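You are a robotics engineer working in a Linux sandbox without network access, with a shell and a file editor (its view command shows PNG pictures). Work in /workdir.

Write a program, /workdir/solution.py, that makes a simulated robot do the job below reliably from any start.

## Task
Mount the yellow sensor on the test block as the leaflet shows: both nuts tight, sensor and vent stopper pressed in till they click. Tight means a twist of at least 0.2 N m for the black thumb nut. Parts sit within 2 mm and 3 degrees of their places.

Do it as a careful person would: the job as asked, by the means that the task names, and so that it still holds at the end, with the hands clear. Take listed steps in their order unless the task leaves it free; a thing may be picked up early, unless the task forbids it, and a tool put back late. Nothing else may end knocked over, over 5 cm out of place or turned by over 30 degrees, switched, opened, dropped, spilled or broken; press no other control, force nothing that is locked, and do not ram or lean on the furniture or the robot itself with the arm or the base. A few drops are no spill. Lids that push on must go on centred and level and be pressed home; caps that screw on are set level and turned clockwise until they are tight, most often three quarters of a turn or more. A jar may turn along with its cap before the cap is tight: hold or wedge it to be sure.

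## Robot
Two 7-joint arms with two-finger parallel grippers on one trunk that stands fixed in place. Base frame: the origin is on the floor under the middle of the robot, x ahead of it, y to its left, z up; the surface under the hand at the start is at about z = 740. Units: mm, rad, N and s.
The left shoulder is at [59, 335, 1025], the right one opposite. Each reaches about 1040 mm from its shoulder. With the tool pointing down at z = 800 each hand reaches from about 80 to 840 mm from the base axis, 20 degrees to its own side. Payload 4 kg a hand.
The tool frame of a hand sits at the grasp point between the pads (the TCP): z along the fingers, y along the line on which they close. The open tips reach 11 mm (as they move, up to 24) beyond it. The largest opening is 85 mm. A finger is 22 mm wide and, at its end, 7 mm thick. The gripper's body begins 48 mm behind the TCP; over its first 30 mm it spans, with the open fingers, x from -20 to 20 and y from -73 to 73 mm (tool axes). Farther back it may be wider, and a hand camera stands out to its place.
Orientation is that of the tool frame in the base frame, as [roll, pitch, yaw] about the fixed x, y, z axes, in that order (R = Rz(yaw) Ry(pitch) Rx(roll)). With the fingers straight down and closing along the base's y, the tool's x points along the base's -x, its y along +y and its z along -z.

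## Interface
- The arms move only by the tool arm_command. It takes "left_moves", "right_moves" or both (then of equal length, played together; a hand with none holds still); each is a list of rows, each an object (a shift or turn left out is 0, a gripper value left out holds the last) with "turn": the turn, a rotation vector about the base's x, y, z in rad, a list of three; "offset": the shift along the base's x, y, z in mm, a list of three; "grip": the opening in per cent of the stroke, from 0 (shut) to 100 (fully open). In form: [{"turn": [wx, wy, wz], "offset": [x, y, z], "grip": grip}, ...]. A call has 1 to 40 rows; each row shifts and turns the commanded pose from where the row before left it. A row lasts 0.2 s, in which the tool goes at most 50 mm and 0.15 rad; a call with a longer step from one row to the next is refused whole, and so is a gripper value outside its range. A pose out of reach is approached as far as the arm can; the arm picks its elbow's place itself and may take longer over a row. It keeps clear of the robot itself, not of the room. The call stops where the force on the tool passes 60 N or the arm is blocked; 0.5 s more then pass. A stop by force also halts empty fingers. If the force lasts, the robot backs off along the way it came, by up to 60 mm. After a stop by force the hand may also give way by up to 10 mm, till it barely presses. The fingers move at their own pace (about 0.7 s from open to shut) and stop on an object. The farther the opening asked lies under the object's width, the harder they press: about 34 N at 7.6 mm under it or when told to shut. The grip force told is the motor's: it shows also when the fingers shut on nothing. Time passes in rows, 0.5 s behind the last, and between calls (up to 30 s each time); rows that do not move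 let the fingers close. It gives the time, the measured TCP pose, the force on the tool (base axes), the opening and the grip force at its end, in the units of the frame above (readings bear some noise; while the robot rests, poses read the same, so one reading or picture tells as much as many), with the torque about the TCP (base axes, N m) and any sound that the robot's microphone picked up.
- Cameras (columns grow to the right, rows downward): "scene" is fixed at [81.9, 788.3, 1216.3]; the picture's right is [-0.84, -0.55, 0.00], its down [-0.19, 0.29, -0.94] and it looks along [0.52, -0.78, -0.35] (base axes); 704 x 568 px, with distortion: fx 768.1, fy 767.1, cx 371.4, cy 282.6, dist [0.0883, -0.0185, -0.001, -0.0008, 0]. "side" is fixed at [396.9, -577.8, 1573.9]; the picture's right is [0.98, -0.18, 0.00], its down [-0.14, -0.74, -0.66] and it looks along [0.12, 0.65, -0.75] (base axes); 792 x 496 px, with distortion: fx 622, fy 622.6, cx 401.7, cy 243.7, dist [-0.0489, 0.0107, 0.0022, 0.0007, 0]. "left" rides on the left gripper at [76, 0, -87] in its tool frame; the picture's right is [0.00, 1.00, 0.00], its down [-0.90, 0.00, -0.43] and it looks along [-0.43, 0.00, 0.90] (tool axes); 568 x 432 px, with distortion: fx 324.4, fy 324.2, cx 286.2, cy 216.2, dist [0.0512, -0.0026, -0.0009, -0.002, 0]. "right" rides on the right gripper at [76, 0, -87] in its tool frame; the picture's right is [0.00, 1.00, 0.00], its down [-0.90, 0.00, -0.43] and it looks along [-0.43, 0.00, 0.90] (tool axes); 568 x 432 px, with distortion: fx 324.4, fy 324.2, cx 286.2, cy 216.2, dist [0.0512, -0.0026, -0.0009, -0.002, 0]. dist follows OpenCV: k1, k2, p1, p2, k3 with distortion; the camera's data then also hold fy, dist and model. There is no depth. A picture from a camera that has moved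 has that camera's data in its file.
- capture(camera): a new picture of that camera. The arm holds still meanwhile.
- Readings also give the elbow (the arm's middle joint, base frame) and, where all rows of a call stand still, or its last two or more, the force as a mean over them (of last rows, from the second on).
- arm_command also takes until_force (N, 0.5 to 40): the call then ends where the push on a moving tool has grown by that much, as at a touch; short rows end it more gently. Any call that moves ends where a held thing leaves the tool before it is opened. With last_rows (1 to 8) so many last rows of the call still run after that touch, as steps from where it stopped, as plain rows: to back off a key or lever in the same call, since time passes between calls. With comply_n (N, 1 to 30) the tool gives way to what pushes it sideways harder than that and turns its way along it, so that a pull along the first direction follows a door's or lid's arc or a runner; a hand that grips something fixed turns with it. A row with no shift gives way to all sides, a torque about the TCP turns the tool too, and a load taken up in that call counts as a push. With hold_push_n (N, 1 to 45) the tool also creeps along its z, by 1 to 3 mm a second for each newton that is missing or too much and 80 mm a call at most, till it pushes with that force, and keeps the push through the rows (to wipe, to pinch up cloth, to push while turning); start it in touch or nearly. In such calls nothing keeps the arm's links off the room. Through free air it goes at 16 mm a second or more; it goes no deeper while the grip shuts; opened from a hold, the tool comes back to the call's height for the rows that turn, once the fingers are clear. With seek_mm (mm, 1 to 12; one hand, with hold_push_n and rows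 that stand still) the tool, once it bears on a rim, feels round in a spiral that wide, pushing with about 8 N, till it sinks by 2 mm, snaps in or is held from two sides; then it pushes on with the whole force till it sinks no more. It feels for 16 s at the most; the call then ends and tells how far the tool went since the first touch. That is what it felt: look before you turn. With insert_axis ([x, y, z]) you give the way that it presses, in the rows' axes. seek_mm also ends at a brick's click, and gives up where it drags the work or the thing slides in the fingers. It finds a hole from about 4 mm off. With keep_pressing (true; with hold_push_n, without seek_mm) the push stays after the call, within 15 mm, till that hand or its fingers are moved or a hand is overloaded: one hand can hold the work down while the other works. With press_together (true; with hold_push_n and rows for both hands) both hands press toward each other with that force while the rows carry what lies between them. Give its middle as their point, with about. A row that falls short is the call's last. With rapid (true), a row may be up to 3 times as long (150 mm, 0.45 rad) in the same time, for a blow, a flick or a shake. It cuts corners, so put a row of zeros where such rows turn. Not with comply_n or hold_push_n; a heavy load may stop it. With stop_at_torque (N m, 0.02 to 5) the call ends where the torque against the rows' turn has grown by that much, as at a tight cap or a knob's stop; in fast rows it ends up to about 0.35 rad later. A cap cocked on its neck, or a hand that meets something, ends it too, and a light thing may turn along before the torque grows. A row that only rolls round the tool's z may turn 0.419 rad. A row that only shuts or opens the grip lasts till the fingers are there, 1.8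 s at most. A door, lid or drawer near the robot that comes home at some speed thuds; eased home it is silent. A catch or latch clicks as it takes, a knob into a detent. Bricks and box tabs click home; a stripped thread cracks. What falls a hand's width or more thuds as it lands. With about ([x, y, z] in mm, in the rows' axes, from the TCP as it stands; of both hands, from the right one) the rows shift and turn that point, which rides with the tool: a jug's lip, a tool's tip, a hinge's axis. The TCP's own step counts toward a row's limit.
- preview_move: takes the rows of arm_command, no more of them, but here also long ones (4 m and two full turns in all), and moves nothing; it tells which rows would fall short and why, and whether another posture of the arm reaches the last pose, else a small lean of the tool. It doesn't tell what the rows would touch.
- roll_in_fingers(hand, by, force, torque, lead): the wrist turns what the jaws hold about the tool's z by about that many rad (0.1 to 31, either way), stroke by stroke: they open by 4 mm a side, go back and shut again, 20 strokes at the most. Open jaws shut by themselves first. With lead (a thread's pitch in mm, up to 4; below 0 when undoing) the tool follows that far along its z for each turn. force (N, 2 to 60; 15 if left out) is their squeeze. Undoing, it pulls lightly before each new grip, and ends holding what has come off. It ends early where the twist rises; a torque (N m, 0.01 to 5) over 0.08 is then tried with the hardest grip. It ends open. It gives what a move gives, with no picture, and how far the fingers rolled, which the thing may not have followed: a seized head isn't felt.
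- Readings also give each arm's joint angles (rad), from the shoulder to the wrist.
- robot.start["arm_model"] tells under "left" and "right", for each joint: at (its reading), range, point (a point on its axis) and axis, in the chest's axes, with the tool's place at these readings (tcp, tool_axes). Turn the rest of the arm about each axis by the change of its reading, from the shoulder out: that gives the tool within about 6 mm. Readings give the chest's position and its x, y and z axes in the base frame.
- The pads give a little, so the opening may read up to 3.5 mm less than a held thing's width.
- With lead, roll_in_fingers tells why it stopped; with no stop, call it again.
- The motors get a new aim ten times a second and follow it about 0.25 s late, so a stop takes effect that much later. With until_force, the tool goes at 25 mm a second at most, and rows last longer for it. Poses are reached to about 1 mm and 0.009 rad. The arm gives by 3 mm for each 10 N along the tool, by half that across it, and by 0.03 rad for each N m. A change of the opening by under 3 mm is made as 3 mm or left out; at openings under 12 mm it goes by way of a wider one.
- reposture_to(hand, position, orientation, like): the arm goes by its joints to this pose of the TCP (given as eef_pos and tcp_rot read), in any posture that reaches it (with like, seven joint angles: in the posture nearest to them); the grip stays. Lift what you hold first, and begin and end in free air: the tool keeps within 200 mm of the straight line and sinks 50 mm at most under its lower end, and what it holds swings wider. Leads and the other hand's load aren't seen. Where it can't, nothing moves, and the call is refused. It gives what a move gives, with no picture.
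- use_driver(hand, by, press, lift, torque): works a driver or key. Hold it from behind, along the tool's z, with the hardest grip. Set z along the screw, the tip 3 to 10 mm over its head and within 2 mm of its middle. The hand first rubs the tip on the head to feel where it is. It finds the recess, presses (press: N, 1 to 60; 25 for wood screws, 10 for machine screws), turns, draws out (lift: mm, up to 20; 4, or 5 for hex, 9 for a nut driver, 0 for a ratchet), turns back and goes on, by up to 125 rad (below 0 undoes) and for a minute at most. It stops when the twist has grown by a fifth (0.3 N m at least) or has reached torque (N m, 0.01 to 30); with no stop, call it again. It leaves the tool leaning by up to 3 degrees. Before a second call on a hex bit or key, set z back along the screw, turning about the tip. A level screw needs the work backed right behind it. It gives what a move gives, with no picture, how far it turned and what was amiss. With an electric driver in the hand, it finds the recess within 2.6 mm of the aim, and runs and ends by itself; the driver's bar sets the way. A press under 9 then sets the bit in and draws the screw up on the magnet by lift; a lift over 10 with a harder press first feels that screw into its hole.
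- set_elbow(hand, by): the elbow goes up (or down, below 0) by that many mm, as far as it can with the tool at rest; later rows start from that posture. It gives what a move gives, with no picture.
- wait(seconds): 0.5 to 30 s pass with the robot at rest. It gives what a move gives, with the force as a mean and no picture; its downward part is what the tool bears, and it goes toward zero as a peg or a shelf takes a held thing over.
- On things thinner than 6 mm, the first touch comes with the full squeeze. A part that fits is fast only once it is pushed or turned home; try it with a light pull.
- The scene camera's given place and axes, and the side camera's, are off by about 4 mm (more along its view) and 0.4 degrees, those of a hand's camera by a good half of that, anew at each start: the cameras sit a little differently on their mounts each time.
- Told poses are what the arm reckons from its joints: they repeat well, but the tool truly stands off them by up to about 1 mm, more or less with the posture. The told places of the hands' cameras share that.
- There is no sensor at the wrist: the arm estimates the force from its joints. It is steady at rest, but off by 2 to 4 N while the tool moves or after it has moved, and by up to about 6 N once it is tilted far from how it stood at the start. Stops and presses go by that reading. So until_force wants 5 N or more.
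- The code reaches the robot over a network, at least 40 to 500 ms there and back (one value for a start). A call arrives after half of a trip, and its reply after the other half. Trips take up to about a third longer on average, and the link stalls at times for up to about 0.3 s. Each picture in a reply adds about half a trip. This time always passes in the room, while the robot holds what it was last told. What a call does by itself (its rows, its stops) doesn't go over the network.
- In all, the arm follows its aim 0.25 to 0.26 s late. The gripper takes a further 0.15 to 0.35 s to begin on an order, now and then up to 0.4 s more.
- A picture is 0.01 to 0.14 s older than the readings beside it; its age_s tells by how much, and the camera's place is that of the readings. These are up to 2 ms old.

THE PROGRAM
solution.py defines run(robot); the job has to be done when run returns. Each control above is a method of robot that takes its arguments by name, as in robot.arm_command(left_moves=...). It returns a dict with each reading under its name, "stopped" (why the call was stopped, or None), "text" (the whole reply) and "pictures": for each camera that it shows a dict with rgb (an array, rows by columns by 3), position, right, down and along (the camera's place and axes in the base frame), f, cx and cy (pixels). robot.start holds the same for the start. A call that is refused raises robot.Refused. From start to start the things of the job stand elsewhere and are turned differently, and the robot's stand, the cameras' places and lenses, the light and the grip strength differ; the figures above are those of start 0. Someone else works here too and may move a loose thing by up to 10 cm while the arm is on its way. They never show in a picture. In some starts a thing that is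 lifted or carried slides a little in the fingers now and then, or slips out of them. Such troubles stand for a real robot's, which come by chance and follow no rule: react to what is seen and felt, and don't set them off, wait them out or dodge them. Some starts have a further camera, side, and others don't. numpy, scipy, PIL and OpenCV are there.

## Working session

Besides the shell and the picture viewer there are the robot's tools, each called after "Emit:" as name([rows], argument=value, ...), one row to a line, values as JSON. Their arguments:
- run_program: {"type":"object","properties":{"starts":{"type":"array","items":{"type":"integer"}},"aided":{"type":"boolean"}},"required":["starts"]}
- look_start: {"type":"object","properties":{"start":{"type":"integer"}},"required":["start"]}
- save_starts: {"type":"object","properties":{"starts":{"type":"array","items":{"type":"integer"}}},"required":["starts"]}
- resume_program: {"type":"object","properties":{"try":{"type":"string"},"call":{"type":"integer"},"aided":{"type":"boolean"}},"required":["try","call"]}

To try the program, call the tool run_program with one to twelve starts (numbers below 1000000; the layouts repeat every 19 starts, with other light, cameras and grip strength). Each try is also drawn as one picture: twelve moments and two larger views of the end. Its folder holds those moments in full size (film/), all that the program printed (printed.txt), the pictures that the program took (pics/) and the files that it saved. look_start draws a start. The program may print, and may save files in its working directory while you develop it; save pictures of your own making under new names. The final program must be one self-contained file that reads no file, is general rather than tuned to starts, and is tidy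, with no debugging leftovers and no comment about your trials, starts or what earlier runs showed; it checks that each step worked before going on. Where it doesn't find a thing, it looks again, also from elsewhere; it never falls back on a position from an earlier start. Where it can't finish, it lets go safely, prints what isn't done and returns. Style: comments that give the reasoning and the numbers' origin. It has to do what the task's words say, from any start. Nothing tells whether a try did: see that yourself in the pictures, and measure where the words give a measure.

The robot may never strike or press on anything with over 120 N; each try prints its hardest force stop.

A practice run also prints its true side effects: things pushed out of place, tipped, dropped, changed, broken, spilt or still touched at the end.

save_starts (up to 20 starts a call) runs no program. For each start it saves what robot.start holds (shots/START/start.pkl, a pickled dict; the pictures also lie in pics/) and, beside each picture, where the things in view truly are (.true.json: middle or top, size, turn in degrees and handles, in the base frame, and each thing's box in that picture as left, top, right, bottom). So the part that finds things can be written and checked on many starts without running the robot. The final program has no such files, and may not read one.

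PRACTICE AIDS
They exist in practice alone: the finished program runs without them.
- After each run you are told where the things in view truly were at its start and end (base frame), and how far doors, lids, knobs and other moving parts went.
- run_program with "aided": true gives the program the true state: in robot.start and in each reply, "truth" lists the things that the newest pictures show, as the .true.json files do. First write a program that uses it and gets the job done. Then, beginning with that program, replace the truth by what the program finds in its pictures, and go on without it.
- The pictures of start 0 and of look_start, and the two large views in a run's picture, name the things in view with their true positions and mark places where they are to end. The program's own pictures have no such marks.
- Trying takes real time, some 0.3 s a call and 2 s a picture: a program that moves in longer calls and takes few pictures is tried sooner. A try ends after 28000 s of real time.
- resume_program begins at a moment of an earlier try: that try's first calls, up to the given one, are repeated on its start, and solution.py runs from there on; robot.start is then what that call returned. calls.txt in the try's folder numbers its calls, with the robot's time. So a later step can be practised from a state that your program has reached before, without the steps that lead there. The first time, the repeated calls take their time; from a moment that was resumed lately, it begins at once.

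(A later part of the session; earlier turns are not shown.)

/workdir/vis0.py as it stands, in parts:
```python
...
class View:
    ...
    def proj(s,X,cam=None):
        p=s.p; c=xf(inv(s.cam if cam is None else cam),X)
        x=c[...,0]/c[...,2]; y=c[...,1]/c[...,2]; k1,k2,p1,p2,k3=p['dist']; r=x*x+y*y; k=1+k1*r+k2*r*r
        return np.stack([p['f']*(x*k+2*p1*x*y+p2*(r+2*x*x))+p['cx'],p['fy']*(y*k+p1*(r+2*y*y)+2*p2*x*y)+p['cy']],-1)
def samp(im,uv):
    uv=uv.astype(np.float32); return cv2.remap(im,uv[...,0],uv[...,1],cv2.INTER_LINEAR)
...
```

View /workdir/v/a.png

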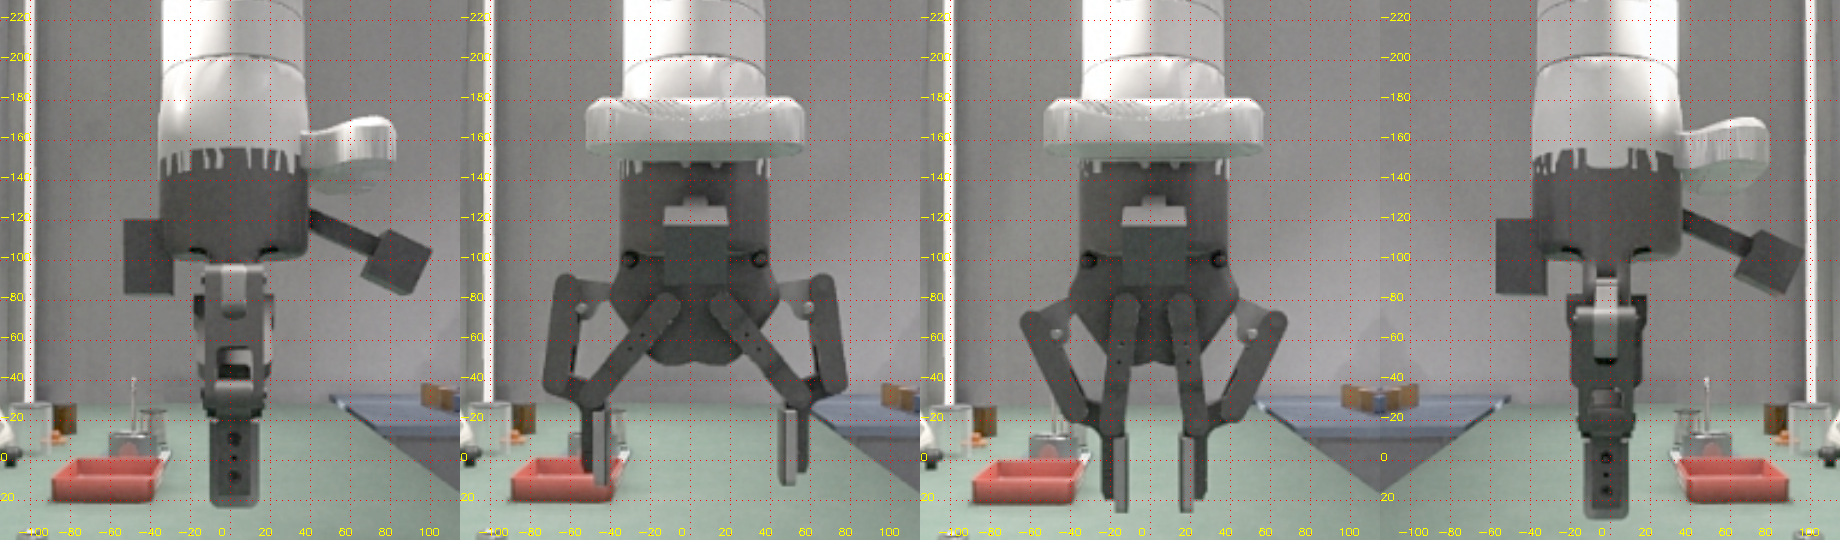

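```bash
cd /workdir; df -h . | tail -1
python3 - <<'E'
from vis0 import *
import json,glob
np.set_printoptions(suppress=True,linewidth=170)
S={}
for s in range(19):
    st=pickle.load(open(f'shots/{s}/start.pkl','rb'))
    for h in ('left','right'):
        v=View(dict(pic=st['pictures'][h],tag='',hand=h,read=st))
        L=np.log(cv2.GaussianBlur(v.p['rgb'].astype(np.float32),(0,0),1.2)+4)
        g=L[...,1]-(L[...,0]+L[...,2])/2; w=L[...,0]-L[...,2]; lum=L.mean(-1)
        m=g[:260]>0.05; g0=np.median(g[:260][m]); w0=np.median(w[:260][m]); l0=np.median(lum[:260][m])
        S.setdefault('table med',[]).append((g0,w0,l0)); S.setdefault('table 3%',[]).append((np.percentile(g[:120,200:370],3),0,0)); S.setdefault('table 99%',[]).append((np.percentile(g[:260],99),0,0))
        for t in json.load(open(f'shots/{s}/pics/000_{h}.true.json'))['things']:
            c=np.array(t['centre']); n=t['name']
            off={'centring ring':[(22.5*np.cos(a),22.5*np.sin(a),2) for a in range(6)],'adapter flange':[(20*np.cos(a),20*np.sin(a),-9) for a in range(6)],'black thumb nut':[(7*np.cos(a),7*np.sin(a),6) for a in range(6)],'claw clamp':[(9*np.cos(a),9*np.sin(a),7) for a in range(6)],'sensor stand':[(0,0,11)]}.get(n,[(0,0,0)])
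            P=c+np.array(off); uv=v.proj(P)
            if uv.min()<10 or uv[:,0].max()>555 or uv[:,1].max()>(420 if 200<uv[0,0]<370 else 255): continue
            S.setdefault(n,[]).append([np.median(samp(a,uv[None])) for a in (g,w-w0,lum-l0)])
for n,a in S.items():
    a=np.array(a); print(f'{n:18s}',len(a),'green',np.percentile(a[:,0],[0,10,50,90,100]).round(2),'warm',np.percentile(a[:,1],[0,50,100]).round(2),'lum',np.percentile(a[:,2],[0,50,100]).round(2))
E
```

```text
/dev/vda        252G  1.6G   80G   2% /
table med          38 green [0.11 0.13 0.15 0.16 0.18] warm [-0.17 -0.04  0.13] lum [4.28 4.59 4.86]
table 3%           38 green [-0.19  0.05  0.1   0.12  0.14] warm [0. 0. 0.] lum [0. 0. 0.]
table 99%          38 green [0.14 0.16 0.18 0.2  0.21] warm [0. 0. 0.] lum [0. 0. 0.]
centring ring      25 green [0.   0.01 0.02 0.07 0.08] warm [0.08 0.18 0.26] lum [-0.69 -0.39  0.15]
adapter flange     17 green [-0.01 -0.01  0.01  0.02  0.03] warm [0.06 0.09 0.14] lum [0.16 0.33 0.71]
claw clamp         33 green [-0.3  -0.26 -0.24 -0.21 -0.19] warm [1.13 1.46 1.51] lum [-0.74 -0.29  0.21]
yellow sensor      21 green [-0.01  0.18  0.41  0.81  0.95] warm [0.08 1.24 2.34] lum [-0.55  0.18  0.75]
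vent stopper       18 green [0.34 0.42 0.55 0.71 0.74] warm [-0.19 -0.09 -0.  ] lum [-0.65 -0.06  0.33]
sensor stand       8 green [-0.01 -0.01  0.01  0.02  0.02] warm [0.03 0.04 0.05] lum [0.28 0.39 0.48]
black thumb nut    34 green [-0.04 -0.01  0.01  0.04  0.05] warm [0.03 0.06 0.08] lum [-0.98 -0.55 -0.29]
red scrap tray     7 green [-0.46 -0.44 -0.41 -0.39 -0.39] warm [1.14 1.19 1.24] lum [-0.05  0.01  0.03]
silver end plate   1 green [-0.01 -0.01 -0.01 -0.01 -0.01] warm [0.09 0.09 0.09] lum [0.57 0.57 0.57]
black middle plate 1 green [-0.04 -0.04 -0.04 -0.04 -0.04] warm [-0. -0. -0.] lum [-0.4 -0.4 -0.4]
thin stator        1 green [-0.02 -0.02 -0.02 -0.02 -0.02] warm [0.07 0.07 0.07] lum [-0. -0. -0.]
```

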